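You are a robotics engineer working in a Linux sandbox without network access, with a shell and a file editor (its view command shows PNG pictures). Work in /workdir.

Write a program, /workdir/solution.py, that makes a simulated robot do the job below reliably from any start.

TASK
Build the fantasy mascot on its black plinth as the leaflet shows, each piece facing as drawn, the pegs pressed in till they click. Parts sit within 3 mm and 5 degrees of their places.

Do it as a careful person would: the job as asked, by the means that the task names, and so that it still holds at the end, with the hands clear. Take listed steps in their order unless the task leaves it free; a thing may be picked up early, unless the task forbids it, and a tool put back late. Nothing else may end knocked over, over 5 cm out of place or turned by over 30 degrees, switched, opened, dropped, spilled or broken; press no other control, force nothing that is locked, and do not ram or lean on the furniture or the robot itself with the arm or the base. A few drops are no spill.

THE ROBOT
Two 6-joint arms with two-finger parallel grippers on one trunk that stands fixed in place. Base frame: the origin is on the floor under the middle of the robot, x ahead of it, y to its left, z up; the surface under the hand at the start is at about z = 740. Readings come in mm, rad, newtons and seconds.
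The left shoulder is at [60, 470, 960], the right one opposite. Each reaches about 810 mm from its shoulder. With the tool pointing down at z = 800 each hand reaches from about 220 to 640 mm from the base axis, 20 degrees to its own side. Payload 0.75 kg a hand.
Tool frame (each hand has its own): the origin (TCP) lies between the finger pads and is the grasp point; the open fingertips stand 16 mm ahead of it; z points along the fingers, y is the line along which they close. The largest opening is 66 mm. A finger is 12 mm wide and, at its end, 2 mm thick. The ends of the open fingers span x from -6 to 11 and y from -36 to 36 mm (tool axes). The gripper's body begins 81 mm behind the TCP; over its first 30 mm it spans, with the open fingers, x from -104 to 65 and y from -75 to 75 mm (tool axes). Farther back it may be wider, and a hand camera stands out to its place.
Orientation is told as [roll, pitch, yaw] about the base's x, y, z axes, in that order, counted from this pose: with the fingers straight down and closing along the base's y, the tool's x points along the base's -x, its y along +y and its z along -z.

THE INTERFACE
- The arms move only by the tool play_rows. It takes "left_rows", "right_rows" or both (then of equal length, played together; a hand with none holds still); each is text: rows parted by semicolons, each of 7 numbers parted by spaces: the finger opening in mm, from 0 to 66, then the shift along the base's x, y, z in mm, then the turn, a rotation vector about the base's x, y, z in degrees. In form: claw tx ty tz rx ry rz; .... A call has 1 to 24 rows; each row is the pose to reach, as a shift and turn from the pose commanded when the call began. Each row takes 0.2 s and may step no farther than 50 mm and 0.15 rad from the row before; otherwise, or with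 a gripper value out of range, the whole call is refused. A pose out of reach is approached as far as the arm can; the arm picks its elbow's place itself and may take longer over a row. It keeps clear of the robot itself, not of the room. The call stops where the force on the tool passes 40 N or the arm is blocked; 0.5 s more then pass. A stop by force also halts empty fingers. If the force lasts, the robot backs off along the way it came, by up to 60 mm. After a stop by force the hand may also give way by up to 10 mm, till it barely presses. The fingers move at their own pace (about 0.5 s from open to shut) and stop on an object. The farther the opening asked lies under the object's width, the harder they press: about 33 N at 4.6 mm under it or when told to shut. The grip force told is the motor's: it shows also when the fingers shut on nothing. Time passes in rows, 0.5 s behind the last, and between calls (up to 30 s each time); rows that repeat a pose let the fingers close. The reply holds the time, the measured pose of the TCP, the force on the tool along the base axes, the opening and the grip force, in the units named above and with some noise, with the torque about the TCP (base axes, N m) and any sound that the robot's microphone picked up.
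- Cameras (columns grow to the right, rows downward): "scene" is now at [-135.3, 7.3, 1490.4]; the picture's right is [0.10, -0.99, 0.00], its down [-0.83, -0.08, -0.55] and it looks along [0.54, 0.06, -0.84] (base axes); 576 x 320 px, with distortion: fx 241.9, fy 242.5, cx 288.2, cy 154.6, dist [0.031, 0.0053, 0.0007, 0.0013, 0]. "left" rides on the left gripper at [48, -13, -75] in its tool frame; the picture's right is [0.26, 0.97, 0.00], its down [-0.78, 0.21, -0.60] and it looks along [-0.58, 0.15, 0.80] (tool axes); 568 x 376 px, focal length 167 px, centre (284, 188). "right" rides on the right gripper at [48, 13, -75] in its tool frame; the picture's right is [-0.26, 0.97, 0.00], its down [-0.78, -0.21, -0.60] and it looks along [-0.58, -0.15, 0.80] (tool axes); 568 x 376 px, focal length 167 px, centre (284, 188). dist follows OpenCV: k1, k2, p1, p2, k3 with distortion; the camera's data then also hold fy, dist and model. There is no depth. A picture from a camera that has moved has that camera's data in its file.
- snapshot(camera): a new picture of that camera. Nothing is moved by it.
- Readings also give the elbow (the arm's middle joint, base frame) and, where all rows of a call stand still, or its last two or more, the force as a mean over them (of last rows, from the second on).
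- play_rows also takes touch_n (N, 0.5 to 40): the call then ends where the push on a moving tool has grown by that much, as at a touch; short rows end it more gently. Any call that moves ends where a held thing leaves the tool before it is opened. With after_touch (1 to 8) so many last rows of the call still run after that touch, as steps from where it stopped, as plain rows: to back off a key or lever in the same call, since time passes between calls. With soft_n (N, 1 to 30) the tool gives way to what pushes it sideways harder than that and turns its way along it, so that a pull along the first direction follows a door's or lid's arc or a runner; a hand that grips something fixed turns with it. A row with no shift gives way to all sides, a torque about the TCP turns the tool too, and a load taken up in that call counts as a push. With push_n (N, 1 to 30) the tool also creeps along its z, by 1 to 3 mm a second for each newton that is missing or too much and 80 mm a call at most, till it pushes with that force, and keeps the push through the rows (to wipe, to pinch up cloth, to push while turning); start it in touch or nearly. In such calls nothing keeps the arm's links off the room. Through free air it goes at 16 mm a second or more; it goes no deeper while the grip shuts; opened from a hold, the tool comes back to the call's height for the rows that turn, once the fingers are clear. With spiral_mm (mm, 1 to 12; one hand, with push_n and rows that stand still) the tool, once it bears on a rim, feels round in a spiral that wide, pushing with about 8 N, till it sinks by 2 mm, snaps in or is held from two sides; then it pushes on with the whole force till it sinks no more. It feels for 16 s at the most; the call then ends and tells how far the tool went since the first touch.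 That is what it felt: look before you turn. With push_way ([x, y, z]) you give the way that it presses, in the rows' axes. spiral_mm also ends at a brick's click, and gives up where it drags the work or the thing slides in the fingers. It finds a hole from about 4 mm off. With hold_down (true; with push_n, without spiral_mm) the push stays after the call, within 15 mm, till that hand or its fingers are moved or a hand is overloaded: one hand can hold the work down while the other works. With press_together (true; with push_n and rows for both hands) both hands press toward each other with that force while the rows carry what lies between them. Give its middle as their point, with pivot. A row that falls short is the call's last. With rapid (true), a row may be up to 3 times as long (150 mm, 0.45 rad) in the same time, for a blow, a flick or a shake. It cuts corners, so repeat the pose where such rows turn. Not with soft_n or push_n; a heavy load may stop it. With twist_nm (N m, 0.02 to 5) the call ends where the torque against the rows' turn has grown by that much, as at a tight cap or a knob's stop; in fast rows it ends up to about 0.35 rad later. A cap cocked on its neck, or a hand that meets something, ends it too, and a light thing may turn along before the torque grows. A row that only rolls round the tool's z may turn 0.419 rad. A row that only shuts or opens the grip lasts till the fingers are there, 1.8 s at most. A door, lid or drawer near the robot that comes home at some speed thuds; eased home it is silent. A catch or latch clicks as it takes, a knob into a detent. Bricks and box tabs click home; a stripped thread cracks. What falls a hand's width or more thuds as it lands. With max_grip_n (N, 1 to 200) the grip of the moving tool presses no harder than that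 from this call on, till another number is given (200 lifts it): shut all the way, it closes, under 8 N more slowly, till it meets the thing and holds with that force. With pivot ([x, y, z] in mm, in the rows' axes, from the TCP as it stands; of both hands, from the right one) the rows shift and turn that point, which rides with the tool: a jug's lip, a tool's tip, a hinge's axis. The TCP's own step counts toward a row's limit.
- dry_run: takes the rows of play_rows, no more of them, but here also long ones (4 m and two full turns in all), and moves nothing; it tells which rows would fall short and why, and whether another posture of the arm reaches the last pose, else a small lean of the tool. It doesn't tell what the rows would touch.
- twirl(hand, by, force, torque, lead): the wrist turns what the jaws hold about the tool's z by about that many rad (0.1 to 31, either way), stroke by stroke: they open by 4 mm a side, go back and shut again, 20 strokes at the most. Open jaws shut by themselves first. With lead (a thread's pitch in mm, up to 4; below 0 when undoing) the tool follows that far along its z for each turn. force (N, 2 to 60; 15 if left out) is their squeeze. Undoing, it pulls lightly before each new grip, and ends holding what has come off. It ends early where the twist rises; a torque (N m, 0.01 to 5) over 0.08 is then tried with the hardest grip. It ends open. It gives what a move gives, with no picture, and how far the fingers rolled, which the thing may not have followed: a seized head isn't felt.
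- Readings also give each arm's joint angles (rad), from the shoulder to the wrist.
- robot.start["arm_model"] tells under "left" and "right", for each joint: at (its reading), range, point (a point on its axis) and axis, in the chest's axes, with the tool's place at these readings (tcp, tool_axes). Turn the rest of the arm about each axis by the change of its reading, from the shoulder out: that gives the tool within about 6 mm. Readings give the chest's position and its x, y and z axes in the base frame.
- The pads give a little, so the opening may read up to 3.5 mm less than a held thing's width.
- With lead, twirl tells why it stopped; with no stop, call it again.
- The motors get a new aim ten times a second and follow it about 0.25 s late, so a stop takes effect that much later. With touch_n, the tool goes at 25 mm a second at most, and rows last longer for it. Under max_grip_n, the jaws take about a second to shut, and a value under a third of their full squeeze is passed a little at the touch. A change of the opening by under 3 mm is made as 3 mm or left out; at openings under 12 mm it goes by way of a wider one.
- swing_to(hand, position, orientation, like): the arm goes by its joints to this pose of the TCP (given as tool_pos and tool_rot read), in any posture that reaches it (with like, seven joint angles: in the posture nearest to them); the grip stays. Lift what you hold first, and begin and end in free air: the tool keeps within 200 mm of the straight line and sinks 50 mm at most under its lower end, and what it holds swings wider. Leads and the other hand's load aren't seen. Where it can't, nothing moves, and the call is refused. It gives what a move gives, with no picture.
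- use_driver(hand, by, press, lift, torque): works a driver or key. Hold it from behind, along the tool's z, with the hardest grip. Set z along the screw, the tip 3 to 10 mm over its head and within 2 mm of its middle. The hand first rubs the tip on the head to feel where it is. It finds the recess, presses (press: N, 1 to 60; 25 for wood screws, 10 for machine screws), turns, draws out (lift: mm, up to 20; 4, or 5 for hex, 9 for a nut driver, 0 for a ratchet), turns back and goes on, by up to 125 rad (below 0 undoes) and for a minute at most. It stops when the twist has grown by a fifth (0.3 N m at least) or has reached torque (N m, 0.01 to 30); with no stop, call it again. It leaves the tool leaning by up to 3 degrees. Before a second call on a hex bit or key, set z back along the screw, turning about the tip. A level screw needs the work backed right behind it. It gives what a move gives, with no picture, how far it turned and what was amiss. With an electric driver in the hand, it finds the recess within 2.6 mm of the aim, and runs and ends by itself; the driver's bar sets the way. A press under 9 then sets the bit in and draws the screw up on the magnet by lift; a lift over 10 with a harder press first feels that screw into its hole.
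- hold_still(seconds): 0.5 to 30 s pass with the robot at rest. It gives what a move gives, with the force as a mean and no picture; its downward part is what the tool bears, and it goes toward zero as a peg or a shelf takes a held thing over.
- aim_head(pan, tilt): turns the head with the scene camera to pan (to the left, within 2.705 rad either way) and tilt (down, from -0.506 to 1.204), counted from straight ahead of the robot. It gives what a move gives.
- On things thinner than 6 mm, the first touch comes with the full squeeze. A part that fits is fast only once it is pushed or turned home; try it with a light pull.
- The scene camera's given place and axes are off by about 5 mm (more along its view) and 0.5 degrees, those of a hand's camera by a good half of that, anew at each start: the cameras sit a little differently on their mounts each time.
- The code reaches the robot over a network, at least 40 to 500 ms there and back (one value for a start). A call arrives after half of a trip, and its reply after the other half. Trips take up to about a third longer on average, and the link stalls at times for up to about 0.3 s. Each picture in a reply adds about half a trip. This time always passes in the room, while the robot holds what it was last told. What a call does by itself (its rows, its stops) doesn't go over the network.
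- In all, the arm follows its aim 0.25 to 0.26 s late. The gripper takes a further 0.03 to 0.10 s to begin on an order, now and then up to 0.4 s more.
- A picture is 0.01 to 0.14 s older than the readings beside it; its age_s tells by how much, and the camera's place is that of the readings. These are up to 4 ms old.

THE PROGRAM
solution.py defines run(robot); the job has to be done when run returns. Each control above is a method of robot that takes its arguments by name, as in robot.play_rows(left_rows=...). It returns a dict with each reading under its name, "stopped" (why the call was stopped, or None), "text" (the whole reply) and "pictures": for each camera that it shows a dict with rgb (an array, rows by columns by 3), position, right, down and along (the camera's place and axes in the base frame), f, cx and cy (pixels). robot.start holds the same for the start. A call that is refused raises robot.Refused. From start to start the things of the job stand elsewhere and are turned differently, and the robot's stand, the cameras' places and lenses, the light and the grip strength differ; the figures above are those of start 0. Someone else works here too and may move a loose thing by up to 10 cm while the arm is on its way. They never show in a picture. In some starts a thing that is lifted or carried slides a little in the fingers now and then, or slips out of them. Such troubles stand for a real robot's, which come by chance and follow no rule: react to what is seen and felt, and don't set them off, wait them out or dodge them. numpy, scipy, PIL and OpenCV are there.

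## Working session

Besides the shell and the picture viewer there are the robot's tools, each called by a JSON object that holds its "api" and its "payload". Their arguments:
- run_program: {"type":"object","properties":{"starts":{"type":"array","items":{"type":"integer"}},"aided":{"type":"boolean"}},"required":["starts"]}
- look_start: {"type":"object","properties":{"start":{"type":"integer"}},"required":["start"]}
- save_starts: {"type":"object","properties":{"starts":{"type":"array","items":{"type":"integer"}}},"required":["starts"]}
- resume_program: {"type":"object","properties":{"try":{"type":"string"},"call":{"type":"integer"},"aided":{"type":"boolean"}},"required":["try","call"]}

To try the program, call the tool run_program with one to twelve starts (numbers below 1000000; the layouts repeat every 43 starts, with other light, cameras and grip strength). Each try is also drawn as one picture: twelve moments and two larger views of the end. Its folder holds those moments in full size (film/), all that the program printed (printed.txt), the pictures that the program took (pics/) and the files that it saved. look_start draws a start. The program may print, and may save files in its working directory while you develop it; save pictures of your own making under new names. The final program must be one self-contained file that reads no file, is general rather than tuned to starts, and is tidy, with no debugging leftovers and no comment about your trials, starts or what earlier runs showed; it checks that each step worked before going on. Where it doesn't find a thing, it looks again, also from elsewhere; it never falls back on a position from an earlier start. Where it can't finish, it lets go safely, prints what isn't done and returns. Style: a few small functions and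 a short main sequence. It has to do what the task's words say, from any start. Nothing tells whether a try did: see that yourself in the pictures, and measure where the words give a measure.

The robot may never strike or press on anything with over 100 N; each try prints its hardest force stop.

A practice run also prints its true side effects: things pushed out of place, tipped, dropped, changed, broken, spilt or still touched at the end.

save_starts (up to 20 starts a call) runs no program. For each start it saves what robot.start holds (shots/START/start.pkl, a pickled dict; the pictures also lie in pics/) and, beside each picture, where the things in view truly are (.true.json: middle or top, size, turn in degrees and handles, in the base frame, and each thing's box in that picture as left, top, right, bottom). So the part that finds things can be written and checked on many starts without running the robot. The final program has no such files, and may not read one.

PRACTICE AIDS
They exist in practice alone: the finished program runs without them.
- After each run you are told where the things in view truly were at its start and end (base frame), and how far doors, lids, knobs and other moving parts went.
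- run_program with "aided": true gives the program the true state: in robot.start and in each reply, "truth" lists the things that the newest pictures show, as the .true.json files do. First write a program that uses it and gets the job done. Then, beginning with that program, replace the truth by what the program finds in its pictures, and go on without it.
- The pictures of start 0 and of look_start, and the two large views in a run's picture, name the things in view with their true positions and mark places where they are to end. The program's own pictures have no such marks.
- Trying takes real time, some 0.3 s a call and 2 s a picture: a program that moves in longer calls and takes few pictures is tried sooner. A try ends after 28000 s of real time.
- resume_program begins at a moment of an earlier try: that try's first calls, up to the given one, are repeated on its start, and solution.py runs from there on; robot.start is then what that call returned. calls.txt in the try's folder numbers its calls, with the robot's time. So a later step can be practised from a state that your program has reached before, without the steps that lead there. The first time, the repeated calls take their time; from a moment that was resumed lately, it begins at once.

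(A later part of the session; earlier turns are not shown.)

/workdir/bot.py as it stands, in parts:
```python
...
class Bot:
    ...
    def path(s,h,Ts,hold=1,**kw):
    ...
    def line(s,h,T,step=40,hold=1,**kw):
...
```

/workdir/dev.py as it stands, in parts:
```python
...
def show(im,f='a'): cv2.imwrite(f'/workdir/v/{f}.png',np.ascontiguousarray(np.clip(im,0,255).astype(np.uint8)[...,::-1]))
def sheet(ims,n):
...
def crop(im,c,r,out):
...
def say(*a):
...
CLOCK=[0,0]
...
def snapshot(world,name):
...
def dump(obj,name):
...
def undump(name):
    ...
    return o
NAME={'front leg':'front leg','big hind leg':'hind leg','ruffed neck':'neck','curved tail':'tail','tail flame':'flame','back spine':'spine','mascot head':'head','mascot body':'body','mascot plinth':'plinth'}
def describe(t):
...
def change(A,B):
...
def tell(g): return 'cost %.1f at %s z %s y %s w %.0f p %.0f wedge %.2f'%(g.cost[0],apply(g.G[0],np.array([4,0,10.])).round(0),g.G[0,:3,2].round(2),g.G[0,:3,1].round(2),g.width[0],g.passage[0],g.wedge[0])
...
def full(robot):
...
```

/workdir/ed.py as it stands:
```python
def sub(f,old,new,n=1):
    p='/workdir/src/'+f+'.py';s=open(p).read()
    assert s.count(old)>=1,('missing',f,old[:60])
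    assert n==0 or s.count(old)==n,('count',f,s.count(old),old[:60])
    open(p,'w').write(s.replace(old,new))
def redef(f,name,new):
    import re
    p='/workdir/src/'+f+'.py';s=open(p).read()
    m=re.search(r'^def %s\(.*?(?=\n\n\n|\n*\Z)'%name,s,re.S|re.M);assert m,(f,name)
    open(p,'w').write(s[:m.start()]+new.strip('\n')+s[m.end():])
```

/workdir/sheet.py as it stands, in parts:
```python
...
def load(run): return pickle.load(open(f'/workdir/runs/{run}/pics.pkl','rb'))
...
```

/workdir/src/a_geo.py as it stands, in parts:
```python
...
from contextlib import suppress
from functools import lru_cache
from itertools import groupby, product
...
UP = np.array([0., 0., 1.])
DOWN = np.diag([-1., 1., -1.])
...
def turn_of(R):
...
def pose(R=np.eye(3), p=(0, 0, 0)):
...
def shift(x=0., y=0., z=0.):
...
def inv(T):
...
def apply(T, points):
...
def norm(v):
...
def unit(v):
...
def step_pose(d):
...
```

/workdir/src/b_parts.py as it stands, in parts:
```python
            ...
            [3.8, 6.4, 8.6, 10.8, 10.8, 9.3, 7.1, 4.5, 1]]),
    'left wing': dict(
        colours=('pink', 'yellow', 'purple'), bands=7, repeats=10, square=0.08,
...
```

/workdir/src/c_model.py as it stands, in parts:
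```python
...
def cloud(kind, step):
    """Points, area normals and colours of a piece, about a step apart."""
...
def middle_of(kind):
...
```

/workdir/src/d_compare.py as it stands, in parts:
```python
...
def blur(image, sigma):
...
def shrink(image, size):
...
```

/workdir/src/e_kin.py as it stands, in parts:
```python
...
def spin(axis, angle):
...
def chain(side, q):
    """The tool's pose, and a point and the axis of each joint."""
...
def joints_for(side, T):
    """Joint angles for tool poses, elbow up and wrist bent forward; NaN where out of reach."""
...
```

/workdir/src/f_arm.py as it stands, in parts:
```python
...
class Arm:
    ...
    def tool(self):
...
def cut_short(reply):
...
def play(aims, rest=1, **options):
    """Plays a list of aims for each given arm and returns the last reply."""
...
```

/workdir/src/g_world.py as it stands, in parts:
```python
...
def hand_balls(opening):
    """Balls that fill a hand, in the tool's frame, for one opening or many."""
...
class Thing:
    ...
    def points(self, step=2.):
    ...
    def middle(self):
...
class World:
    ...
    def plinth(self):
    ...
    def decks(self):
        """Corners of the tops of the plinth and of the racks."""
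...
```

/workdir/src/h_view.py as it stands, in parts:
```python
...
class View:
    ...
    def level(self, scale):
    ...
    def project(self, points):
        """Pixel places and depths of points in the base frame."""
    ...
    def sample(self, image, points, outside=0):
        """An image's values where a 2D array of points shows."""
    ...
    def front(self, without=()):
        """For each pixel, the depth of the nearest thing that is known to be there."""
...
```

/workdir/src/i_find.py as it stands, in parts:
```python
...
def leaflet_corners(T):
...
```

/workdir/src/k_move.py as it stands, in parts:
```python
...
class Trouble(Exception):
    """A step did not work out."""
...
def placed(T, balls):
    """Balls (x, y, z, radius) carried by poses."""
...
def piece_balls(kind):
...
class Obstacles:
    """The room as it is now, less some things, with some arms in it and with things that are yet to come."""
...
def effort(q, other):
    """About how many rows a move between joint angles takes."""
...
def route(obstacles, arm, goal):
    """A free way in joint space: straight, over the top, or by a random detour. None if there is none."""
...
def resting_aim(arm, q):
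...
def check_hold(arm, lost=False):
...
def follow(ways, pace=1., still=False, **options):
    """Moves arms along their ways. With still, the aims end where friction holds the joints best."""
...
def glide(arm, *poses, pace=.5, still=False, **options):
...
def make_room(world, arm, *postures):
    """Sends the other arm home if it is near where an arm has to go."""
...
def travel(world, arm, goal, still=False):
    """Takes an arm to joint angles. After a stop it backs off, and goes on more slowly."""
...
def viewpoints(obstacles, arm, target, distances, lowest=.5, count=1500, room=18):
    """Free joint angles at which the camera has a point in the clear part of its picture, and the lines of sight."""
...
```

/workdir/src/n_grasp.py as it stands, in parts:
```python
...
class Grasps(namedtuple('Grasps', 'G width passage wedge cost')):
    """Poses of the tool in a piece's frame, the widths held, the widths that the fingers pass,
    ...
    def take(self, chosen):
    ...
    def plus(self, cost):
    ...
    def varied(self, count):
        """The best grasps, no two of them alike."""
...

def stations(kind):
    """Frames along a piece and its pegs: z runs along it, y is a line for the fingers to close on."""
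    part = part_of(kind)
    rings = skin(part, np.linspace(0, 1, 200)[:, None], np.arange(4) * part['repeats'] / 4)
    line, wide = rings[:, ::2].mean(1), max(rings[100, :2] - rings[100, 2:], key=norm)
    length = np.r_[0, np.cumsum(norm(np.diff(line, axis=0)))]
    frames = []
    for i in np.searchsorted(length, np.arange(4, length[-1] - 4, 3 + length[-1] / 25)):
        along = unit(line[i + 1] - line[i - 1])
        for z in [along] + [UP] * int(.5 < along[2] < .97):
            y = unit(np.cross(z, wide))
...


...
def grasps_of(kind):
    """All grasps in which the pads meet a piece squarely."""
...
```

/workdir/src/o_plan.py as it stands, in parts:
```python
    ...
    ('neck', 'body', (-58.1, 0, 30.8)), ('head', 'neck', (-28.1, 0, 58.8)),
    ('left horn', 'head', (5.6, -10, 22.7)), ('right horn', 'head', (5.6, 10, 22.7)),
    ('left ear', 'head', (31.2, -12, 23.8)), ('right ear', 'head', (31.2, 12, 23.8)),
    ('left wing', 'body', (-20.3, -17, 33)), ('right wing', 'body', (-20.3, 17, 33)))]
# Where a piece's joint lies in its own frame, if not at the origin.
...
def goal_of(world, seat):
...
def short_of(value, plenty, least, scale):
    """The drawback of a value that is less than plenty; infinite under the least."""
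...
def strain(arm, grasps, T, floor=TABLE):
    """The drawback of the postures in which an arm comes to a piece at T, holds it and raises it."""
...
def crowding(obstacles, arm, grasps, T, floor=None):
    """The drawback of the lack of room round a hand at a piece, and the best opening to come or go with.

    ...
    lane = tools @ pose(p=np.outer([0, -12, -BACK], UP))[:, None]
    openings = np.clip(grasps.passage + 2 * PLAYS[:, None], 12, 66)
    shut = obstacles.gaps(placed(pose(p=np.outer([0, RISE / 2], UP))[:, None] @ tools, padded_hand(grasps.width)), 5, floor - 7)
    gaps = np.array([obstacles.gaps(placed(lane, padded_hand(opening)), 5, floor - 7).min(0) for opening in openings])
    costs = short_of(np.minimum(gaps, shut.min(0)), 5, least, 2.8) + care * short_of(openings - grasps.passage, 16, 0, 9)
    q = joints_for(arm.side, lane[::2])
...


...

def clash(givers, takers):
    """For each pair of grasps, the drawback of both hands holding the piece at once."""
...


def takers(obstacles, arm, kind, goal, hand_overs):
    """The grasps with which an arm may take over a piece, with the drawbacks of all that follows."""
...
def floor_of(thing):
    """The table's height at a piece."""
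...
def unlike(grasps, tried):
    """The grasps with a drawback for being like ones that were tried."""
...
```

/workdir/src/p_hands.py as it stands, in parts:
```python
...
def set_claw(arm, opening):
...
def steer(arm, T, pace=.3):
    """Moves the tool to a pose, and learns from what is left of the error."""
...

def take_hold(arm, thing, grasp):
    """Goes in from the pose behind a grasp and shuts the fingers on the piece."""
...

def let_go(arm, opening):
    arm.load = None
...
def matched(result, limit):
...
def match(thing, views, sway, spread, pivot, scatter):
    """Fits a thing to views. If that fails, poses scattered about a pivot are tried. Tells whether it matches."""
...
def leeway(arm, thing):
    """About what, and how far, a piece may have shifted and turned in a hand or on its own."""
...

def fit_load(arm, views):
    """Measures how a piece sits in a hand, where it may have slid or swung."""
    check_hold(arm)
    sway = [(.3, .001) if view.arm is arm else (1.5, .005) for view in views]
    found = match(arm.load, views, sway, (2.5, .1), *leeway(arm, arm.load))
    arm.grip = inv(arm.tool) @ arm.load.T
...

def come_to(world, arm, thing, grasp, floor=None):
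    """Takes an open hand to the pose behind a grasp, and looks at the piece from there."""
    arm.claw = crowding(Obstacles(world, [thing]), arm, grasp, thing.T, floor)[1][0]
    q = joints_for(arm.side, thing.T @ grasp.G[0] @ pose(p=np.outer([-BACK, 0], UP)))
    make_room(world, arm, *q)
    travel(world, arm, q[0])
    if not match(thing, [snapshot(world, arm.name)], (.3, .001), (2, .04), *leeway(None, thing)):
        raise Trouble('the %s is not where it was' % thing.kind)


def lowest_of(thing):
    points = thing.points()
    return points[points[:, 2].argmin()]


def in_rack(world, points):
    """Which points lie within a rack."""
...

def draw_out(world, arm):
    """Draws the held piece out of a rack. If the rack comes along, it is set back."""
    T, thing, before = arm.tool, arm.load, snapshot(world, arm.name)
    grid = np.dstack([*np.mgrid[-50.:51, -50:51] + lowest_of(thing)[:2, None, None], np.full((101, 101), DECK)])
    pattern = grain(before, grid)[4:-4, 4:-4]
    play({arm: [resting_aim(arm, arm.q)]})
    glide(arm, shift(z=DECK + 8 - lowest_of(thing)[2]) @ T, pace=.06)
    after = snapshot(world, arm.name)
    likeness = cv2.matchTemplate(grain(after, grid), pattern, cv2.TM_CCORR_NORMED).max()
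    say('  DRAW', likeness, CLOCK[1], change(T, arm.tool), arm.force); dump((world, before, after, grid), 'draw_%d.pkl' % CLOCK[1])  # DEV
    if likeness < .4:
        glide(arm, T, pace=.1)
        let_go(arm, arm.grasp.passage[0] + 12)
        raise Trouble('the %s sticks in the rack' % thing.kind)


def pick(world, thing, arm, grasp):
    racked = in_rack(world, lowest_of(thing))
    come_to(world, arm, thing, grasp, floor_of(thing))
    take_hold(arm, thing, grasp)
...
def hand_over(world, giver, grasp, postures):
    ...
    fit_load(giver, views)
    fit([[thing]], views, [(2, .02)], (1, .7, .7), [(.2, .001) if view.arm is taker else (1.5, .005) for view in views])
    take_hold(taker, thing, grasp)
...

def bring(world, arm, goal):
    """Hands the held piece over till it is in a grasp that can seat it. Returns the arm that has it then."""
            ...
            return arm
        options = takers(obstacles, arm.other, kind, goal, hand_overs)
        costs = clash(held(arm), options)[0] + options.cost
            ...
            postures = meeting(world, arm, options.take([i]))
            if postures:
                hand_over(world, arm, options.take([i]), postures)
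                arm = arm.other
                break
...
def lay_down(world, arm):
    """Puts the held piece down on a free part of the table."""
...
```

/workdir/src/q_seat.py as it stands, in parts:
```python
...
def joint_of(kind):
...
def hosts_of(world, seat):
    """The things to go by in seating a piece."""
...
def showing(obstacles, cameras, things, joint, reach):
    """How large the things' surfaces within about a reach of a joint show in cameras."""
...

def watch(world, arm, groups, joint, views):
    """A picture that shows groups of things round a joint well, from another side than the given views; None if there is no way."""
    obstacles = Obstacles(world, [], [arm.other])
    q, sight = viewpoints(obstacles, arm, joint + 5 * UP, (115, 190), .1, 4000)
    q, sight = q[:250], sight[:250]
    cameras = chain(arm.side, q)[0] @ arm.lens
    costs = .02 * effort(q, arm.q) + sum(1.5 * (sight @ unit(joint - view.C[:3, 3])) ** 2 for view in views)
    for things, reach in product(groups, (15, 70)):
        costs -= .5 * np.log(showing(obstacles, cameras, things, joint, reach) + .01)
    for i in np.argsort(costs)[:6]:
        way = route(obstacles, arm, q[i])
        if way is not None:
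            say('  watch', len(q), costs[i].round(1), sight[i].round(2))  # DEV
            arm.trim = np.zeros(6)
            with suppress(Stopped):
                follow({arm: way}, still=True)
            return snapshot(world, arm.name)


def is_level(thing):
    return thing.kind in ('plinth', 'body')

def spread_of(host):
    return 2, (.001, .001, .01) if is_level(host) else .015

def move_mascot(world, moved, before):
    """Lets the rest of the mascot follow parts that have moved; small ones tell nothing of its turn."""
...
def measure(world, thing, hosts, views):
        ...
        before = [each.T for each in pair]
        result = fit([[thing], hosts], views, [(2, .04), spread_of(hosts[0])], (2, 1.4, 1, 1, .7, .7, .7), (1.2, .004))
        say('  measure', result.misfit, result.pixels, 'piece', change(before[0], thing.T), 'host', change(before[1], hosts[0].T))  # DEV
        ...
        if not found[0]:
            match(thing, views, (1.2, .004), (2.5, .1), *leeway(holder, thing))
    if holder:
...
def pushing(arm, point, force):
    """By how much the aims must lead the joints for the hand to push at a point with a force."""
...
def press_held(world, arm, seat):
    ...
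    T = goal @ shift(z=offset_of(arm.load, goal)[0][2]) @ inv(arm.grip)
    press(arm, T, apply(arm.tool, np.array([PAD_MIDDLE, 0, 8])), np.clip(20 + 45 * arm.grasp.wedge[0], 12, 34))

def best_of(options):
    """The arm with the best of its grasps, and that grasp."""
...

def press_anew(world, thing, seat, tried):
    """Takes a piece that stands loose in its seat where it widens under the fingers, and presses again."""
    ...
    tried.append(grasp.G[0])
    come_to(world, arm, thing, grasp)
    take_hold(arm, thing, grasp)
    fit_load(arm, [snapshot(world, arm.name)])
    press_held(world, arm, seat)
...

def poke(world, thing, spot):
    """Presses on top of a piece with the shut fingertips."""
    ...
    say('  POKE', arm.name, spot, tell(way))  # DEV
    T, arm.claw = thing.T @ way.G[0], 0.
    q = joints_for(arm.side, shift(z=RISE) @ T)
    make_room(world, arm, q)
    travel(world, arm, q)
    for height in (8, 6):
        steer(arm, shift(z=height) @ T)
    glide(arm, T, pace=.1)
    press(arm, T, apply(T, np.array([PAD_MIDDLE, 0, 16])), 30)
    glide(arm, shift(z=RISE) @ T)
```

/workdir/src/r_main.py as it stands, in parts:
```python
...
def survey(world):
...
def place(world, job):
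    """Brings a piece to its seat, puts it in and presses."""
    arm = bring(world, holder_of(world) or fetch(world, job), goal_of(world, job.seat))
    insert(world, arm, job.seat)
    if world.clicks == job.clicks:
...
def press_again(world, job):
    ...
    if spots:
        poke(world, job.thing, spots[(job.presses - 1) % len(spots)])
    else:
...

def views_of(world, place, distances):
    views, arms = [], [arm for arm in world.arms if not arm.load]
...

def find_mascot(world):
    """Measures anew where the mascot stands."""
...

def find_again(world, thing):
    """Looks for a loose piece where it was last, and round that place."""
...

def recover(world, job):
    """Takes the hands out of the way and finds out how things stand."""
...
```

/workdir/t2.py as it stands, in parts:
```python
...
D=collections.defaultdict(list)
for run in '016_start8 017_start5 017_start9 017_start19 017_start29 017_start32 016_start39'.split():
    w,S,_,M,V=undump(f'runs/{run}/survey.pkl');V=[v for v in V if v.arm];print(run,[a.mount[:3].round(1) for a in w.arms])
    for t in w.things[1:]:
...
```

```bash
cd /workdir; cat > t.py <<'EOF'
from ed import *
redef('p_hands','take_hold','''
def shut_on(arm, T):
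    """Goes in from the pose behind T and shuts the fingers there."""
    for _ in range(4):
        steer(arm, T @ shift(z=-10), .4)
        if norm(apply(inv(T), arm.tool[:3, 3]) + 10 * UP) < 1.2:
            break
    for _ in range(2):
        glide(arm, T, pace=.2, still=True)
        say('  at grasp', change(T, arm.tool), arm.force)  # DEV
        if norm(arm.tool[:3, 3] - T[:3, 3]) < 1.3:
            break
    else:
        play({arm: [resting_aim(arm, arm.q)]})
    if norm(arm.tool[:3, 3] - T[:3, 3]) > 7:
        glide(arm, T @ shift(z=-BACK), pace=.3)
        raise Trouble('the fingers were kept from the piece')
    reached = arm.tool
    set_claw(arm, 0)
    return reached


def take_hold(arm, thing, grasp):
    opening = arm.claw
    grip = inv(shut_on(arm, thing.T @ grasp.G[0])) @ thing.T
    say('  shut', thing.kind, arm.opening, grasp.width)  # DEV
    if not max(grasp.width[0] - 7, 2) < arm.opening < grasp.width[0] + 6:
        back_out(arm, opening)
        raise Trouble('the fingers missed the %s' % thing.kind)
    grip[1, 3] += grasp.G[0, :3, 1] @ (inv(grip)[:3, 3] - grasp.G[0, :3, 3])
    arm.load, arm.grip, arm.grasp = thing, grip, grasp
''')
sub('p_hands',"back_out(arm, opening)","let_go(arm, opening)")
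sub('p_hands','''def fit_load(arm, views):
    """Measures how a piece sits in a hand, where it may have slid or swung."""
    check_hold(arm)
    sway = [(.3, .001) if view.arm is arm else (1.5, .005) for view in views]
    found = match(arm.load, views, sway, (2.5, .1), *leeway(arm, arm.load))''','''def sways(views, arm):
    """How far the cameras may be off, if one hand's camera is taken to be right."""
    return [(.3, .002) if view.arm is arm else (2.5, .007) if arm else (1.5, .005) for view in views]


def fit_load(arm, views):
    """Measures how a piece sits in a hand, where it may have slid or swung."""
    check_hold(arm)
    found = match(arm.load, views, sways(views, arm), (2.5, .1), *leeway(arm, arm.load))''')
redef('p_hands','come_to','''
def come_to(world, arm, thing, grasp, floor=None):
    """Takes an open hand to the pose behind a grasp."""
    arm.claw = crowding(Obstacles(world, [thing]), arm, grasp, thing.T, floor)[1][0]
    q = joints_for(arm.side, thing.T @ grasp.G[0] @ pose(p=np.outer([-BACK, 0], UP)))
    make_room(world, arm, *q)
    travel(world, arm, q[0])


def come_to_loose(world, arm, thing, grasp):
    """Comes to a piece on the table, and measures from there how it lies."""
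    come_to(world, arm, thing, grasp, floor_of(thing))
    if not match(thing, [snapshot(world, arm.name)], (.3, .001), (2, .04), *leeway(None, thing)):
        raise Trouble('the %s is not where it was' % thing.kind)
''')
redef('p_hands','grain','''
def grain(view, grid, racked):
    """The fine pattern that a picture shows on a grid of points in the racks' tops."""
    free = (racked & (view.sample(shrink(view.front(), 7), grid) > view.project(grid)[1] - 8)).astype(np.float32)
    seen = np.log(view.sample(view.level(1).mean(2), grid) + 10) * free
    return (blur(seen, 1) / (blur(free, 1) + 1e-3) - blur(seen, 4) / (blur(free, 4) + 1e-3)) * free
''')
redef('p_hands','draw_out','''
def draw_out(world, arm):
    """Wiggles the held piece out of a rack. If the rack comes along, it is set back."""
    T, foot, before = arm.tool, lowest_of(arm.load), snapshot(world, arm.name)
    grid = np.dstack([*np.mgrid[-50.:51, -50:51] + foot[:2, None, None], np.full((101, 101), DECK - 2)])
    racked, height = in_rack(world, grid - 5 * UP), DECK + 8 - foot[2]
    pattern = grain(before, grid, racked)[4:-4, 4:-4]
    wiggles = [pose(spin(2, .06 * (-1) ** k), foot + .8 * spin(2, 2.1 * k)[0] + 2 * k * UP) @ shift(*-foot) @ T for k in range(7)]
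    play({arm: [resting_aim(arm, arm.q)]})
    glide(arm, *wiggles, shift(z=height) @ T, pace=.15)
    after, rise = snapshot(world, arm.name), arm.tool[:3, 3] - T[:3, 3]
    stays, rises = (cv2.matchTemplate(grain(after, grid + moved, racked), pattern, cv2.TM_CCORR_NORMED).max() for moved in (0, rise))
    say('  DRAW', stays, rises, round(height - rise[2], 1), CLOCK[1], change(T, arm.tool), arm.force); dump((world, before, after, grid), 'draw_%d.pkl' % CLOCK[1])  # DEV
    if rises > stays + .12 or rise[2] < height - 5:
        kind = arm.load.kind
        glide(arm, T, pace=.1)
        let_go(arm, arm.grasp.passage[0] + 12)
        raise Trouble('the %s sticks in the rack' % kind)
''')
redef('p_hands','pick','''
def nudge(world, thing, arm, pinch):
    """Shuts the fingers askew on a piece and opens them again, which turns it square to them."""
    come_to_loose(world, arm, thing, pinch)
    opening = arm.claw
    shut_on(arm, thing.T @ pinch.G[0])
    say('  nudged', arm.opening, pinch.width)  # DEV
    if arm.opening > 2:
        thing.T = thing.T @ skew_of(thing, pinch.G[0], pinch.wedge[0])
    let_go(arm, opening)


def pick(world, thing, arm, grasp):
    racked = in_rack(world, lowest_of(thing))
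    come_to_loose(world, arm, thing, grasp)
    take_hold(arm, thing, grasp)
    if racked:
        draw_out(world, arm)
    glide(arm, shift(z=RISE - 20 * racked) @ arm.tool, pace=.25)
    fit_load(arm, [snapshot(world, arm.name)])
''')
sub('p_hands',"(1, .7, .7), [(.2, .001) if view.arm is taker else (1.5, .005) for view in views])","(1, .7, .7), sways(views, taker))")
sub('p_hands',"def bring(world, arm, goal):","def bring(world, arm, goal, tried):")
sub('p_hands',"options = takers(obstacles, arm.other, kind, goal, hand_overs)","options = unlike(takers(obstacles, arm.other, kind, goal, hand_overs), tried)")
sub('p_hands',"""            if postures:
""","""            if postures:
                tried.append(options.G[i])
""")
sub('r_main',"goal_of(world, job.seat))\n    insert","goal_of(world, job.seat), job.tried)\n    insert")
# seat
redef('q_seat','watch','''
def watch(world, arm, groups, joint, views):
    """A picture that shows groups of things round a joint well, from another side than the given views; None if there is no way."""
    obstacles = Obstacles(world, [], [arm.other])
    for distances, count in (((115, 190), 4000), ((130, 300), 15000)):
        q, sight = (found[:250] for found in viewpoints(obstacles, arm, joint + 5 * UP, distances, .1, count))
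        if len(q) < 15 and count < 5000 or not len(q):
            continue
        cameras = chain(arm.side, q)[0] @ arm.lens
        costs = .02 * effort(q, arm.q) + sum(1.5 * (sight @ unit(joint - view.C[:3, 3])) ** 2 for view in views)
        for things, reach in product(groups, (15, 70)):
            costs -= .5 * np.log(showing(obstacles, cameras, things, joint, reach) + .01)
        for i in np.argsort(costs)[:6]:
            way = route(obstacles, arm, q[i])
            if way is not None:
                say('  watch', len(q), costs[i].round(1), sight[i].round(2))  # DEV
                arm.trim = np.zeros(6)
                with suppress(Stopped):
                    follow({arm: way}, still=True)
                return snapshot(world, arm.name)
''')
sub('q_seat',"return 2, (.001, .001, .01) if","return 3, (.001, .001, .01) if")
sub('q_seat',"(2, 1.4, 1, 1, .7, .7, .7), (1.2, .004))","(2, 1.4, 1, 1, .7, .7, .7), sways(views, holder))")
sub('q_seat',"match(thing, views, (1.2, .004), (2.5, .1), *leeway(holder, thing))","match(thing, views, sways(views, holder), (2.5, .1), *leeway(holder, thing))")
redef('q_seat','press','''
def push_way(world, seat, point):
    """The way to push from a point: toward the joint, but not so that the body rocks on its legs."""
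    joint = apply(goal_of(world, seat), joint_of(seat.kind) - 7 * UP)
    point, joint = apply(inv(world.plinth.T), np.array([point, joint]))
    slopes = np.mgrid[-.4:.41:.02, -.4:.41:.02].reshape(2, -1).T
    at_joint, at_legs = (point[:2] + slopes * (point[2] - z) for z in (joint[2], 58))
    costs = (norm(slopes) / .25) ** 2 + (norm(at_joint - joint[:2]) / 6) ** 2 * (seat.kind != 'body')
    costs += (norm(np.maximum(np.abs(at_legs) - [42, 17], 0)) / 12) ** 2 * (seat.host != 'plinth')
    return world.plinth.T[:3, :3] @ np.r_[slopes[costs.argmin()], -1]


def press(world, arm, seat, T, point, most):
    """Pushes from the tool's pose T, harder and harder, till it clicks or the fingers begin to slide."""
    rest, clicks, opening = resting_aim(arm, joints_for(arm.side, T)), world.clicks, arm.opening
    way, give = push_way(world, seat, point), 4.5 + .045 * max(point[2] - DECK - 58, 0)
    for force in np.r_[5, 9, 12:most + 1:2]:
        reply = play({arm: np.linspace(arm.aim, rest + pushing(arm, point, force * way), 3)[1:]}, rest=0)
        if force < 10:
            start = arm.tool
        moved = apply(arm.tool @ inv(start), point) - point
        say('    press', force, moved.round(1), np.degrees(turn_of(arm.tool[:3, :3] @ T[:3, :3].T)).round(1), arm.force, arm.opening)  # DEV
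        if cut_short(reply) or world.clicks > clicks or norm(moved * [1, 1, 1.7]) > give or arm.opening < opening - .6:
            break
    say('  PRESSED', force, 'of', round(most), way.round(2), moved.round(1), arm.force, round(arm.opening - opening, 1), world.clicks - clicks)  # DEV
    play({arm: np.linspace(arm.aim, resting_aim(arm, arm.q), 4)[1:]})
''')
sub('q_seat',"press(arm, T, apply(arm.tool","press(world, arm, seat, T, apply(arm.tool")
sub('q_seat','''def press_anew(''','''def sight_seated(world, arm, thing, seat):
    """Measures by one hand's camera where a seated piece and the rest of the mascot are."""
    group, view = [thing] + hosts_of(world, seat), snapshot(world, arm.name)
    before = [each.T for each in group]
    result = fit([group], [view], [(3, (.002, .002, .01))], (3, 2, 1.4, 1, 1, .7), (.3, .002))
    say('  seated', result.misfit, result.pixels, change(before[0], thing.T))  # DEV
    if not matched(result, .5):
        for each, T in zip(group, before):
            each.T = T
        raise Trouble('the %s is not where it was' % thing.kind)
    move_mascot(world, group, before[0])


def press_anew(''')
sub('q_seat',"""    come_to(world, arm, thing, grasp)
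""","""    come_to(world, arm, thing, grasp)
    sight_seated(world, arm, thing, seat)
""")
sub('q_seat',"def poke(world, thing, spot):","def poke(world, thing, seat, spot):")
sub('q_seat',"""    T, arm.claw = thing.T @ way.G[0], 0.
    q = joints_for(arm.side, shift(z=RISE) @ T)
    make_room(world, arm, q)
    travel(world, arm, q)
""","""    q, arm.claw = joints_for(arm.side, shift(z=RISE) @ thing.T @ way.G[0]), 0.
    make_room(world, arm, q)
    travel(world, arm, q)
    sight_seated(world, arm, thing, seat)
    T = thing.T @ way.G[0]
""")
sub('q_seat',"press(arm, T, apply(T, np","press(world, arm, seat, T, apply(T, np")
sub('r_main',"poke(world, job.thing, spots","poke(world, job.thing, job.seat, spots")
EOF
python t.py; cat > t.py <<'EOF'
from dev import *
cases=[('017_start5','right horn'),('017_start9','flame'),('017_start9','right wing'),('017_start29','right ear'),('017_start17','left wing'),('017_start19','hind leg'),('039_start0','right wing')]
for run,kind in cases:
    f=f'runs/{run}/survey.pkl'
    if not os.path.exists(f): f=glob.glob(f'runs/{run}/ck_survey*')[0]
    w=undump(f)[0]
    order=[s.kind for s in SEATS];k=order.index(kind)
    w.things=[t for t in w.things if t.kind=='plinth' or order.index(t.kind)>=k]
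    for t in w.things:
        if t.kind!=kind: continue
        o=Obstacles(w,[t]);fl=floor_of(t);print(run,describe(t))
        for a in w.arms:
            g=grasps_of(kind);n0=len(g.cost);g=g.plus(strain(a,g,t.T,fl));n1=len(g.cost);g=g.varied(200)
            if n1: g=g.plus(crowding(o,a,g,t.T,fl)[0])
            print('    ',a.name,'dist %.0f'%norm(t.middle[:2]-[60,470*a.side]),n0,n1,len(g.cost),np.sort(g.cost)[:3])
EOF
time python t.py
```

```text
017_start5 right horn [ 651.2 -238.3  745.4] yaw -28 tilt 84 low 738.5
     left dist 922 9680 0 0 []
     right dist 637 9680 91 0 []
017_start9 flame [540.8  -5.9 744.6] yaw -108 tilt 93 low 737.2
     left dist 677 5944 57 2 [4.551 5.265]
     right dist 666 5944 6 4 [12.212 12.468 12.612]
017_start9 right wing [ 572.9 -313.8  746.3] yaw 149 tilt 112 low 739.0
     left dist 937 2514 0 0 []
     right dist 547 2514 214 0 []
017_start29 right ear [ 598.  -230.3  744.5] yaw 85 tilt 103 low 738.4
     left dist 882 1730 0 0 []
     right dist 588 1730 97 0 []
017_start17 left wing [623.1 -75.8 745.8] yaw -31 tilt 75 low 741.9
     left dist 782 2530 0 0 []
     right dist 677 2530 0 0 []
017_start19 hind leg [550.7 381.7 747.7] yaw 18 tilt 89 low 737.6
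     left dist 499 6190 457 70 [0.847 0.847 1.043]
     right dist 984 6190 0 0 []
017_start19 hind leg [638.6 167.7 751.3] yaw 165 tilt 89 low 736.1
     left dist 652 6190 73 3 [11.447 11.47  19.186]
     right dist 861 6190 0 0 []
039_start0 right wing [ 665.5 -234.2  747.1] yaw 179 tilt 112 low 739.9
     left dist 929 2514 0 0 []
     right dist 651 2514 30 0 []
real	0m5.171s
user	0m4.309s
sys	0m0.441s
```

```bash
cd /workdir; cat > cases.py <<'EOF'
from dev import *
cases=[('017_start5','right horn',0),('017_start9','flame',0),('017_start9','right wing',0),('017_start29','right ear',0),('017_start17','left wing',0),('017_start19','hind leg',1),('039_start0','right wing',0)]
def case(run,kind,i):
    f=f'runs/{run}/survey.pkl'
    if not os.path.exists(f): f=glob.glob(f'runs/{run}/ck_survey*')[0]
    w=undump(f)[0];t=[t for t in w.things if t.kind==kind][i]
    for seat in SEATS:
        if seat.kind==kind: break
        u=[u for u in w.things if u.kind==seat.kind and not u.seated][0];u.T=goal_of(w,seat);u.seated=True
    return w,t,seat
EOF
cat > t.py <<'EOF'
from cases import *
ims=[]
for c in cases:
    w,t,seat=case(*c)
    s=2.;im=np.full((700*2,1300*2,3),200,np.uint8)
    P=lambda p:np.stack([(650-p[...,1])*s,(850-p[...,0])*s],-1).astype(np.int32)
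    for d in w.decks(): cv2.fillConvexPoly(im,P(d),(150,130,100))
    L=leaflet_corners(w.leaflet)
    for a in L:
        for b in L: cv2.line(im,tuple(map(int,P(a))),tuple(map(int,P(b))),(0,0,0))
    pts=np.vstack([u.points(.7) for u in w.things]);col=np.vstack([cloud(u.kind,.7)[2] for u in w.things]);o=np.argsort(pts[:,2])
    u=P(pts[o]);im[u[:,1],u[:,0]]=col[o];im[u[:,1]+1,u[:,0]]=col[o];im[u[:,1],u[:,0]+1]=col[o]
    if len(w.clutter):
        u=P(w.clutter);ok=(u>=0).all(1)&(u<im.shape[1::-1]).all(1);im[u[ok,1],u[ok,0]]=(255,0,0)
    for side in(1,-1): cv2.line(im,tuple(map(int,P(t.middle))),tuple(map(int,P(np.array([60,470*side])))),(0,160,0))
    ims.append(crop(im,P(t.middle),260,340))
show(sheet(ims,4));print(L.round())
EOF
time python t.py
```

```text
Traceback (most recent call last):
  File "/workdir/t.py", line 4, in <module>
    w,t,seat=case(*c)
             ~~~~^^^^
  File "/workdir/cases.py", line 9, in case
    u=[u for u in w.things if u.kind==seat.kind and not u.seated][0];u.T=goal_of(w,seat);u.seated=True
      ~~~~~~~~~~~~~~~~~~~~~~~~~~~~~~~~~~~~~~~~~~~~~~~~~~~~~~~~~~~^^^
IndexError: list index out of range

real	0m0.453s
user	0m0.529s
sys	0m0.080s
```

View /workdir/v/a.png

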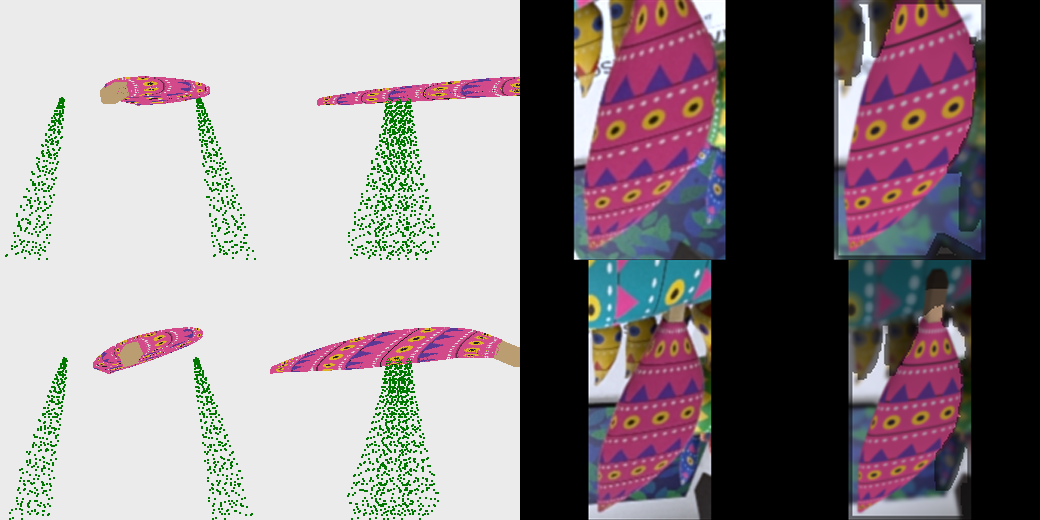

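```bash
cd /workdir; sed -i 's/        u=\[u for u in w.things if u.kind==seat.kind and not u.seated\]\[0\];u.T=goal_of(w,seat);u.seated=True/        u=[u for u in w.things if u.kind==seat.kind and not u.seated]\n        if not u: u=[Thing(seat.kind,None)];w.things+=u;print("missing",seat.kind)\n        u[0].T=goal_of(w,seat);u[0].seated=True/' cases.py; time python t.py
```

```text
missing hind leg
missing head
missing front leg
missing front leg
missing spine
missing left horn
[[ 653.  295.  737.]
 [ 859.  303.  737.]
 [ 803.  301. 1014.]
 [ 859.  303. 1014.]
 [ 669. -141.  737.]
 [ 875. -133.  737.]
 [ 819. -135. 1014.]
 [ 875. -133. 1014.]]
real	0m2.119s
user	0m2.969s
sys	0m0.207s
```

View /workdir/v/a.png

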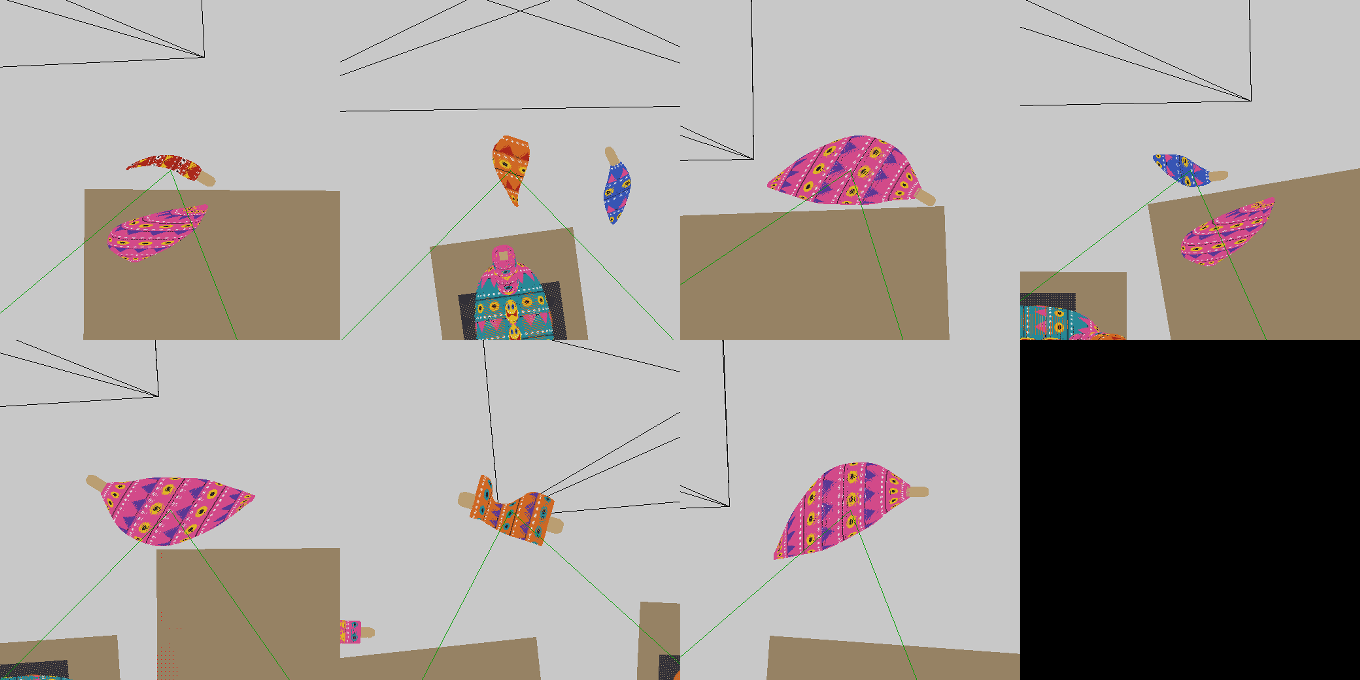

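```bash
cd /workdir; for r in 039_start0 039_start32 040_start19; do grep -E "FOUND" runs/$r/say.txt | cut -c1-40; tail -1 runs/$r/say.txt | cut -c1-60; wc -l < runs/$r/calls.txt; ls runs/$r/pics | grep -c png; stat -c '%y %n' runs/$r/ck_survey* runs/$r/say.txt runs/$r/pics/000_scene.png 2>/dev/null| cut -c12-19,36-; done; du -sh runs; df -h /workdir | tail -1; sed -n 112,132p src/m_search.py; cat src/e_kin.py | sed -n 50,60p
```

```text
[276 35] FOUND 20 [[ 282.699 -440.469]
[2316 387] TROUBLE 1178 no right wing can be picked up ['fil
1184
341
07:02:46 runs/039_start0/ck_survey_169.pkl
07:38:57 runs/039_start0/say.txt
00:00:00 runs/039_start0/pics/000_scene.png
[228 39] FOUND 20 [[ 286.31  -377.361]
[4024 821] TROUBLE 2106 the fingers missed the right wing ['
2115
593
07:02:20 runs/039_start32/ck_survey_166.pkl
08:15:27 runs/039_start32/say.txt
00:00:00 runs/039_start32/pics/000_scene.png
[1154 150]     [623. 165. 746.] [('hind leg', 0.18)]
844
398
08:48:37 runs/040_start19/say.txt
00:00:00 runs/040_start19/pics/000_scene.png
4.1G	runs
/dev/vda        252G  6.1G   76G   8% /
    return (points - middle_of(kind)).astype(np.float32), unit(normals).astype(np.float32), tints


@lru_cache
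def hull_of(kind):
    points = cloud(kind, 4.)[0] - middle_of(kind)
    return points[ConvexHull(points).vertices]


@lru_cache
def rest_attitudes(kind):
    """Orientations in which a piece can lie or stand."""
    faces = ConvexHull(hull_of(kind)).equations
    ups = [UP]
    for down in faces[np.argsort(-faces[:, 3]), :3]:
        if len(ups) < 6 and max(np.array(ups) @ -down) < .8:
            ups.append(-down)
    lying = [Rotation.align_vectors([UP], [up])[0].as_matrix() for up in ups]
    return (spin(2, np.arange(16) * np.pi / 8)[:, None] @ np.array(lying)).reshape(-1, 3, 3)


                     np.arccos(np.clip(M[..., 2, 2], -1, 1)), -side * np.arctan2(M[..., 2, 1], -M[..., 2, 0])], -1)


def slack(q):
    """How far joint angles lie inside their working range."""
    return np.nan_to_num(np.minimum(q - LOWEST, HIGHEST - q).min(-1), nan=-1)


def lens(side):
    """A hand camera's pose in the tool's frame."""
    return pose(spin(2, -side * .259) @ spin(1, -.640) @ spin(2, np.pi / 2), [48.5, -13 * side, -74.7])
```

```bash
cd /workdir; cat > src/pp_nudge.py <<'EOF'
EOF
rm src/pp_nudge.py; git --version 2>/dev/null; mv src/r_main.py src/s_main.py; cat > src/r_free.py <<'EOF'
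# ---------------------------------------------------------------- freeing a piece that is hard to get at


def pushes(thing, count):
    """Strokes of a fingertip along the table that move a piece: their starts, their shifts and the piece's moves."""
    points = thing.points() * [1, 1, 0]
    middle, tree = points.mean(0), cKDTree(points)
    ways = spin(2, RANDOM.uniform(-np.pi, np.pi, count))[:, 0]
    starts = RANDOM.choice(points, count) - ways * RANDOM.uniform(6, 50, (count, 1))
    strokes, moves = ways * RANDOM.uniform(20, 85, (count, 1)), pose(p=0 * ways)
    for share in np.linspace(0, 1, 40):
        tips = np.einsum('nij,ni->nj', moves[:, :3, :3], starts + share * strokes - moves[:, :3, 3])
        gaps, nearest = tree.query(tips)
        normals, levers = unit(points[nearest] - tips), points[nearest] - middle
        forces = unit(normals + .4 * np.einsum('nij,ni->nj', moves[:, :3, :3], ways))
        turns = np.cross(levers, forces) / (.7 * points.var(0).sum())
        amounts = np.maximum(5 - gaps, 0) / np.maximum(((forces + np.cross(turns, levers)) * normals).sum(1), .5)
        moves = moves @ shift(*middle) @ step_pose(np.c_[forces, turns] * amounts[:, None]) @ shift(*-middle)
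    keep = (np.abs(tree.query(starts)[0] - 15) < 10) & (norm(apply(moves, middle) - middle) > 8)
    return starts[keep], strokes[keep], moves[keep]


def hardship(world, obstacles, thing):
    """The drawback of the better ways to lift a piece."""
    costs = [liftable(obstacles, arm, thing, grasps_of(thing.kind), 60).cost for arm in world.arms]
    return np.sort(np.r_[np.concatenate(costs), 30, 30, 30])[:3].mean()


def plan_pushes(world, arm, thing):
    """Ways for an arm to push a piece along the table, each as its drawback, the fingers' start, their shift and the outcome."""
    floor, obstacles = floor_of(thing), Obstacles(world, [thing])
    starts, strokes, moves = pushes(thing, 4000)
    starts[:, 2], ends = floor + 2, moves @ thing.T
    room = obstacles.gaps(placed(ends, piece_balls(thing.kind)[::3]), 25, 0)
    reach = np.min([norm(apply(ends, middle_of(thing.kind))[:, :2] - [60, 470 * side]) for side in (1, -1)], 0)
    merits = short_of(room, 25, -3, 15) + np.maximum(reach - 500, 0) / 25 + RANDOM.uniform(0, 3, len(ends))
    merits += short_of(obstacles.gaps(np.c_[starts + 8 * UP, 0 * reach][:, None], 10, 0), 10, 3, 5)
    which = RANDOM.choice(np.argsort(merits)[:700], 20000)
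    begin = fingertips(starts[which])
    end = begin._replace(G=pose(p=strokes[which]) @ begin.G)
    costs = begin.cost + strain(arm, begin, pose(), floor) + strain(arm, end, pose(), floor)
    best = np.argsort(costs + merits[which] + RANDOM.uniform(0, 4, len(costs)))[:min(np.isfinite(costs).sum(), 700)]
    if not len(best):
        return []
    costs[best] += crowding(Obstacles(world), arm, begin.take(best), pose(), floor)[0]
    costs[best] += crowding(obstacles, arm, end.take(best), pose(), floor)[0]
    best = best[np.argsort((costs + merits[which])[best])]
    best = best[np.sort(np.unique(which[best], return_index=True)[1])][:25]
    return [(costs[i] / 3 + hardship(world, obstacles, Thing(thing.kind, ends[which[i]])),
             begin.take([i])._replace(G=inv(thing.T) @ begin.G[[i]]), strokes[which[i]], ends[which[i]])
            for i in best if costs[i] < np.inf]


def push(world, arm, thing, start, stroke, outcome):
    come_to_loose(world, arm, thing, start)
    T = thing.T @ start.G[0]
    for _ in range(2):
        steer(arm, T @ shift(z=-14), .4)
    glide(arm, T, shift(*stroke) @ T, pace=.15)
    thing.T = outcome
    glide(arm, shift(*-3 * unit(stroke)) @ arm.tool @ shift(z=-BACK), pace=.3)
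    find_again(world, thing)


def set_aside(world, arm, thing, grasp):
    pick(world, thing, arm, grasp)
    lay_down(world, arm)


def plan_moves(world, thing):
    """Ways to make a piece easier to get at, each as its drawback and the deed: pushing it, or setting it or a neighbour aside."""
    plans = [(cost, partial(push, world, arm, thing, *how)) for arm in world.arms if lowest_of(thing)[2] < TABLE + 8
             and not in_rack(world, lowest_of(thing)) for cost, *how in plan_pushes(world, arm, thing)]
    for other in world.things[1:]:
        if not other.seated and norm(other.middle - thing.middle) < 130:
            left = hardship(world, Obstacles(world, [thing, other]), thing) if other is not thing else 4
            for arm in world.arms:
                grasps = liftable(Obstacles(world, [other]), arm, other, grasps_of(other.kind), 200)
                plans += [(grasps.cost[i] + left + 3, partial(set_aside, world, arm, other, grasps.take([i])))
                          for i in np.argsort(grasps.cost)[:1]]
    return sorted(plans, key=lambda plan: plan[0])
EOF
cat > t.py <<'EOF'
from ed import *
sub('p_hands','''def nudge(world, thing, arm, pinch):
    """Shuts the fingers askew on a piece and opens them again, which turns it square to them."""
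    come_to_loose(world, arm, thing, pinch)
    opening = arm.claw
    shut_on(arm, thing.T @ pinch.G[0])
    say('  nudged', arm.opening, pinch.width)  # DEV
    if arm.opening > 2:
        thing.T = thing.T @ skew_of(thing, pinch.G[0], pinch.wedge[0])
    let_go(arm, opening)


''','')
redef('p_hands','take_hold','@@@')
import re
s=open('src/p_hands.py').read()
a=s.index('def shut_on');b=s.index('@@@')+3
s=s[:a]+'''def take_hold(arm, thing, grasp):
    """Goes in from the pose behind a grasp and shuts the fingers on the piece."""
    T = thing.T @ grasp.G[0]
    for _ in range(4):
        steer(arm, T @ shift(z=-10), .4)
        if norm(apply(inv(T), arm.tool[:3, 3]) + 10 * UP) < 1.2:
            break
    for _ in range(2):
        glide(arm, T, pace=.2, still=True)
        say('  at grasp', change(T, arm.tool), arm.force)  # DEV
        if norm(arm.tool[:3, 3] - T[:3, 3]) < 1.3:
            break
    else:
        play({arm: [resting_aim(arm, arm.q)]})
    opening, grip = arm.claw, inv(arm.tool) @ thing.T
    if norm(arm.tool[:3, 3] - T[:3, 3]) < 7:
        set_claw(arm, 0)
    say('  shut', thing.kind, arm.opening, grasp.width)  # DEV
    if arm.claw or not max(grasp.width[0] - 7, 2) < arm.opening < grasp.width[0] + 6:
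        let_go(arm, opening)
        raise Trouble('the fingers missed the %s' % thing.kind)
    grip[1, 3] += grasp.G[0, :3, 1] @ (inv(grip)[:3, 3] - grasp.G[0, :3, 3])
    arm.load, arm.grip, arm.grasp = thing, grip, grasp'''+s[b:]
open('src/p_hands.py','w').write(s)
sub('o_plan',"openings = np.clip(grasps.passage + 2 * PLAYS[:, None], 12, 66)","openings = np.clip(grasps.passage + 2 * PLAYS[:, None], 12, 66) * (grasps.passage > 0)")
sub('o_plan',"care * short_of(openings - grasps.passage, 16, 0, 9)","care * short_of(openings - grasps.passage, 16 * (openings > 0), 0, 9)")
sub('o_plan','''def clash(''','''def liftable(obstacles, arm, thing, grasps, count):
    """Those grasps in which an arm can lift a piece, with the drawbacks of that added."""
    floor = floor_of(thing)
    grasps = grasps.plus(strain(arm, grasps, thing.T, floor)).varied(count)
    return grasps.plus(crowding(obstacles, arm, grasps, thing.T, floor)[0]) if len(grasps.cost) else grasps


def clash(''')
sub('n_grasp','''def stations(''','''def fingertips(places):
    """Random poses of the shut hand in which its tips end on places."""
    bearings, rolls, heights = RANDOM.uniform([-np.pi, -np.pi, .52], [np.pi, np.pi, 1], (len(places), 3)).T
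    R = spin(2, bearings) @ spin(1, np.arccos(heights)) @ DOWN @ spin(2, rolls)
    G = pose(R, places + np.outer(np.abs(R[:, 2, :2]) @ [6, 2], UP)) @ shift(-PAD_MIDDLE, 0, -16)
    return Grasps(G, *np.zeros((3, len(G))), 3 - 3 * heights)


def stations(''')
redef('q_seat','poke','''
def poke(world, thing, seat, spot):
    """Presses on top of a piece with the shut fingertips."""
    points, obstacles = cloud(thing.kind, 1.)[0], Obstacles(world, [thing])
    pokes = fingertips(np.tile([*spot, points[norm(points[:, :2] - spot) < 6, 2].max()], (800, 1)))
    options = {arm: pokes.plus(strain(arm, pokes, thing.T)).varied(60) for arm in world.arms}
    arm, way = best_of({arm: found.plus(crowding(obstacles, arm, found, thing.T)[0]) for arm, found in options.items()})
    say('  POKE', arm.name, spot, tell(way))  # DEV
    come_to(world, arm, thing, way)
    sight_seated(world, arm, thing, seat)
    T = thing.T @ way.G[0]
    for _ in range(2):
        steer(arm, T @ shift(z=-8))
    glide(arm, T, pace=.1)
    press(world, arm, seat, T, apply(T, np.array([PAD_MIDDLE, 0, 16])), 30)
    glide(arm, T @ shift(z=-BACK))
''')
sub('a_geo','import lru_cache','import lru_cache, partial')
# find_again moves up
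s=open('src/s_main.py').read()
a=s.index('def views_of');b=s.index('def find_mascot');va=s[a:b];s=s[:a]+s[b:]
a=s.index('def find_again');b=s.index('def recover');fa=s[a:b];s=s[:a]+s[b:]
open('src/s_main.py','w').write(s)
sub('r_free','def push(world',va+fa+'def push(world')
EOF
python t.py; head -26 src/a_geo.py; cat > t2.py <<'EOF'
from cases import *
ims=[]
for c in cases:
    w,t,seat=case(*c);t0=time.time();plans=plan_moves(w,t)
    print(c,'now %.1f'%hardship(w,Obstacles(w,[t]),t),len(plans),[(round(p[0],1),p[1].func.__name__[:4],p[1].args[1].name[0]) for p in plans[:4]],'%.0f s'%(time.time()-t0))
    s=2.;im=np.full((700*2,1300*2,3),200,np.uint8)
    P=lambda p:np.stack([(650-p[...,1])*s,(850-p[...,0])*s],-1).astype(np.int32);Q=lambda p:tuple(map(int,P(p)))
    for d in w.decks(): cv2.fillConvexPoly(im,P(d),(150,130,100))
    L=leaflet_corners(w.leaflet);cv2.polylines(im,[P(L[[0,1,5,4]])],True,(0,0,0))
    pts=np.vstack([u.points(.7) for u in w.things]);col=np.vstack([cloud(u.kind,.7)[2] for u in w.things]);o=np.argsort(pts[:,2])
    u=P(pts[o]);im[u[:,1],u[:,0]]=col[o];im[u[:,1]+1,u[:,0]]=col[o];im[u[:,1],u[:,0]+1]=col[o]
    if plans and plans[0][1].func is push:
        _,arm,_,start,stroke,out=plans[0][1].args;T=t.T@start.G[0];tip=apply(T,np.array([4,0,16.]))
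        u=P(apply(out,cloud(t.kind,2.)[0]));im[u[:,1],u[:,0]]=(0,0,255)
        cv2.arrowedLine(im,Q(tip),Q(tip+stroke),(255,0,0),2)
        for b in placed(T,hand_balls(0.))[::2]: cv2.circle(im,Q(b),int(b[3]*s),(0,120,0))
    ims.append(crop(im,P(t.middle),260,340))
show(sheet(ims,4))
EOF
python t2.py
```

```text
"""Builds the fantasy mascot on its plinth.

Every piece has a painted 3D model that is fitted to the pictures of the hand cameras. A piece is
picked up, handed over where the first grasp does not suit its seat, steered over its hole while
the other hand watches, pressed home and checked. Lengths are in mm, poses are 4x4 matrices.
"""
from collections import namedtuple
from contextlib import suppress
from functools import lru_cache, partial
from itertools import groupby, product

import cv2
import numpy as np
from scipy.interpolate import CubicSpline
from scipy.linalg import block_diag
from scipy.optimize import least_squares
from scipy.sparse import csc_matrix
from scipy.spatial import ConvexHull, cKDTree
from scipy.spatial.distance import cdist
from scipy.spatial.transform import Rotation

# ---------------------------------------------------------------- geometry

UP = np.array([0., 0., 1.])
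DOWN = np.diag([-1., 1., -1.])

missing hind leg
('017_start5', 'right horn', 0) now 30.0 1 [(np.float64(34.6), 'set_', 'r')] 9 s
('017_start9', 'flame', 0) now 30.0 27 [(np.float64(18.3), 'push', 'r'), (np.float64(30.5), 'push', 'r'), (np.float64(30.8), 'push', 'r'), (np.float64(30.9), 'push', 'r')] 15 sTraceback (most recent call last):
  File "/workdir/t2.py", line 4, in <module>
    w,t,seat=case(*c);t0=time.time();plans=plan_moves(w,t)
                                           ~~~~~~~~~~^^^^^
  File "/workdir/src/r_free.py", line 89, in plan_moves
    and not in_rack(world, lowest_of(thing)) for cost, *how in plan_pushes(world, arm, thing)]
                                                               ~~~~~~~~~~~^^^^^^^^^^^^^^^^^^^
  File "/workdir/src/r_free.py", line 45, in plan_pushes
    costs[best] += crowding(Obstacles(world), arm, begin.take(best), pose(), floor)[0]
                   ~~~~~~~~^^^^^^^^^^^^^^^^^^^^^^^^^^^^^^^^^^^^^^^^^^^^^^^^^^^^^^^^
  File "/workdir/src/o_plan.py", line 56, in crowding
    rest = np.minimum(obstacles.gaps(forearm_balls(arm.side, q), 25), 4 * trunk_gap(arm, q)).min(0)
                      ~~~~~~~~~~~~~~^^^^^^^^^^^^^^^^^^^^^^^^^^^^^^^^
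  File "/workdir/src/k_move.py", line 76, in gaps
    near = self.tree.query(centres[chosen], distance_upper_bound=radii[chosen].max() + limit)[0]
           ~~~~~~~~~~~~~~~^^^^^^^^^^^^^^^^^^^^^^^^^^^^^^^^^^^^^^^^^^^^^^^^^^^^^^^^^^^^^^^^^^^
  File "scipy/spatial/_ckdtree.pyx", line 794, in scipy.spatial._ckdtree.cKDTree.query
ValueError: 'x' must be finite, check for nan or inf values
```

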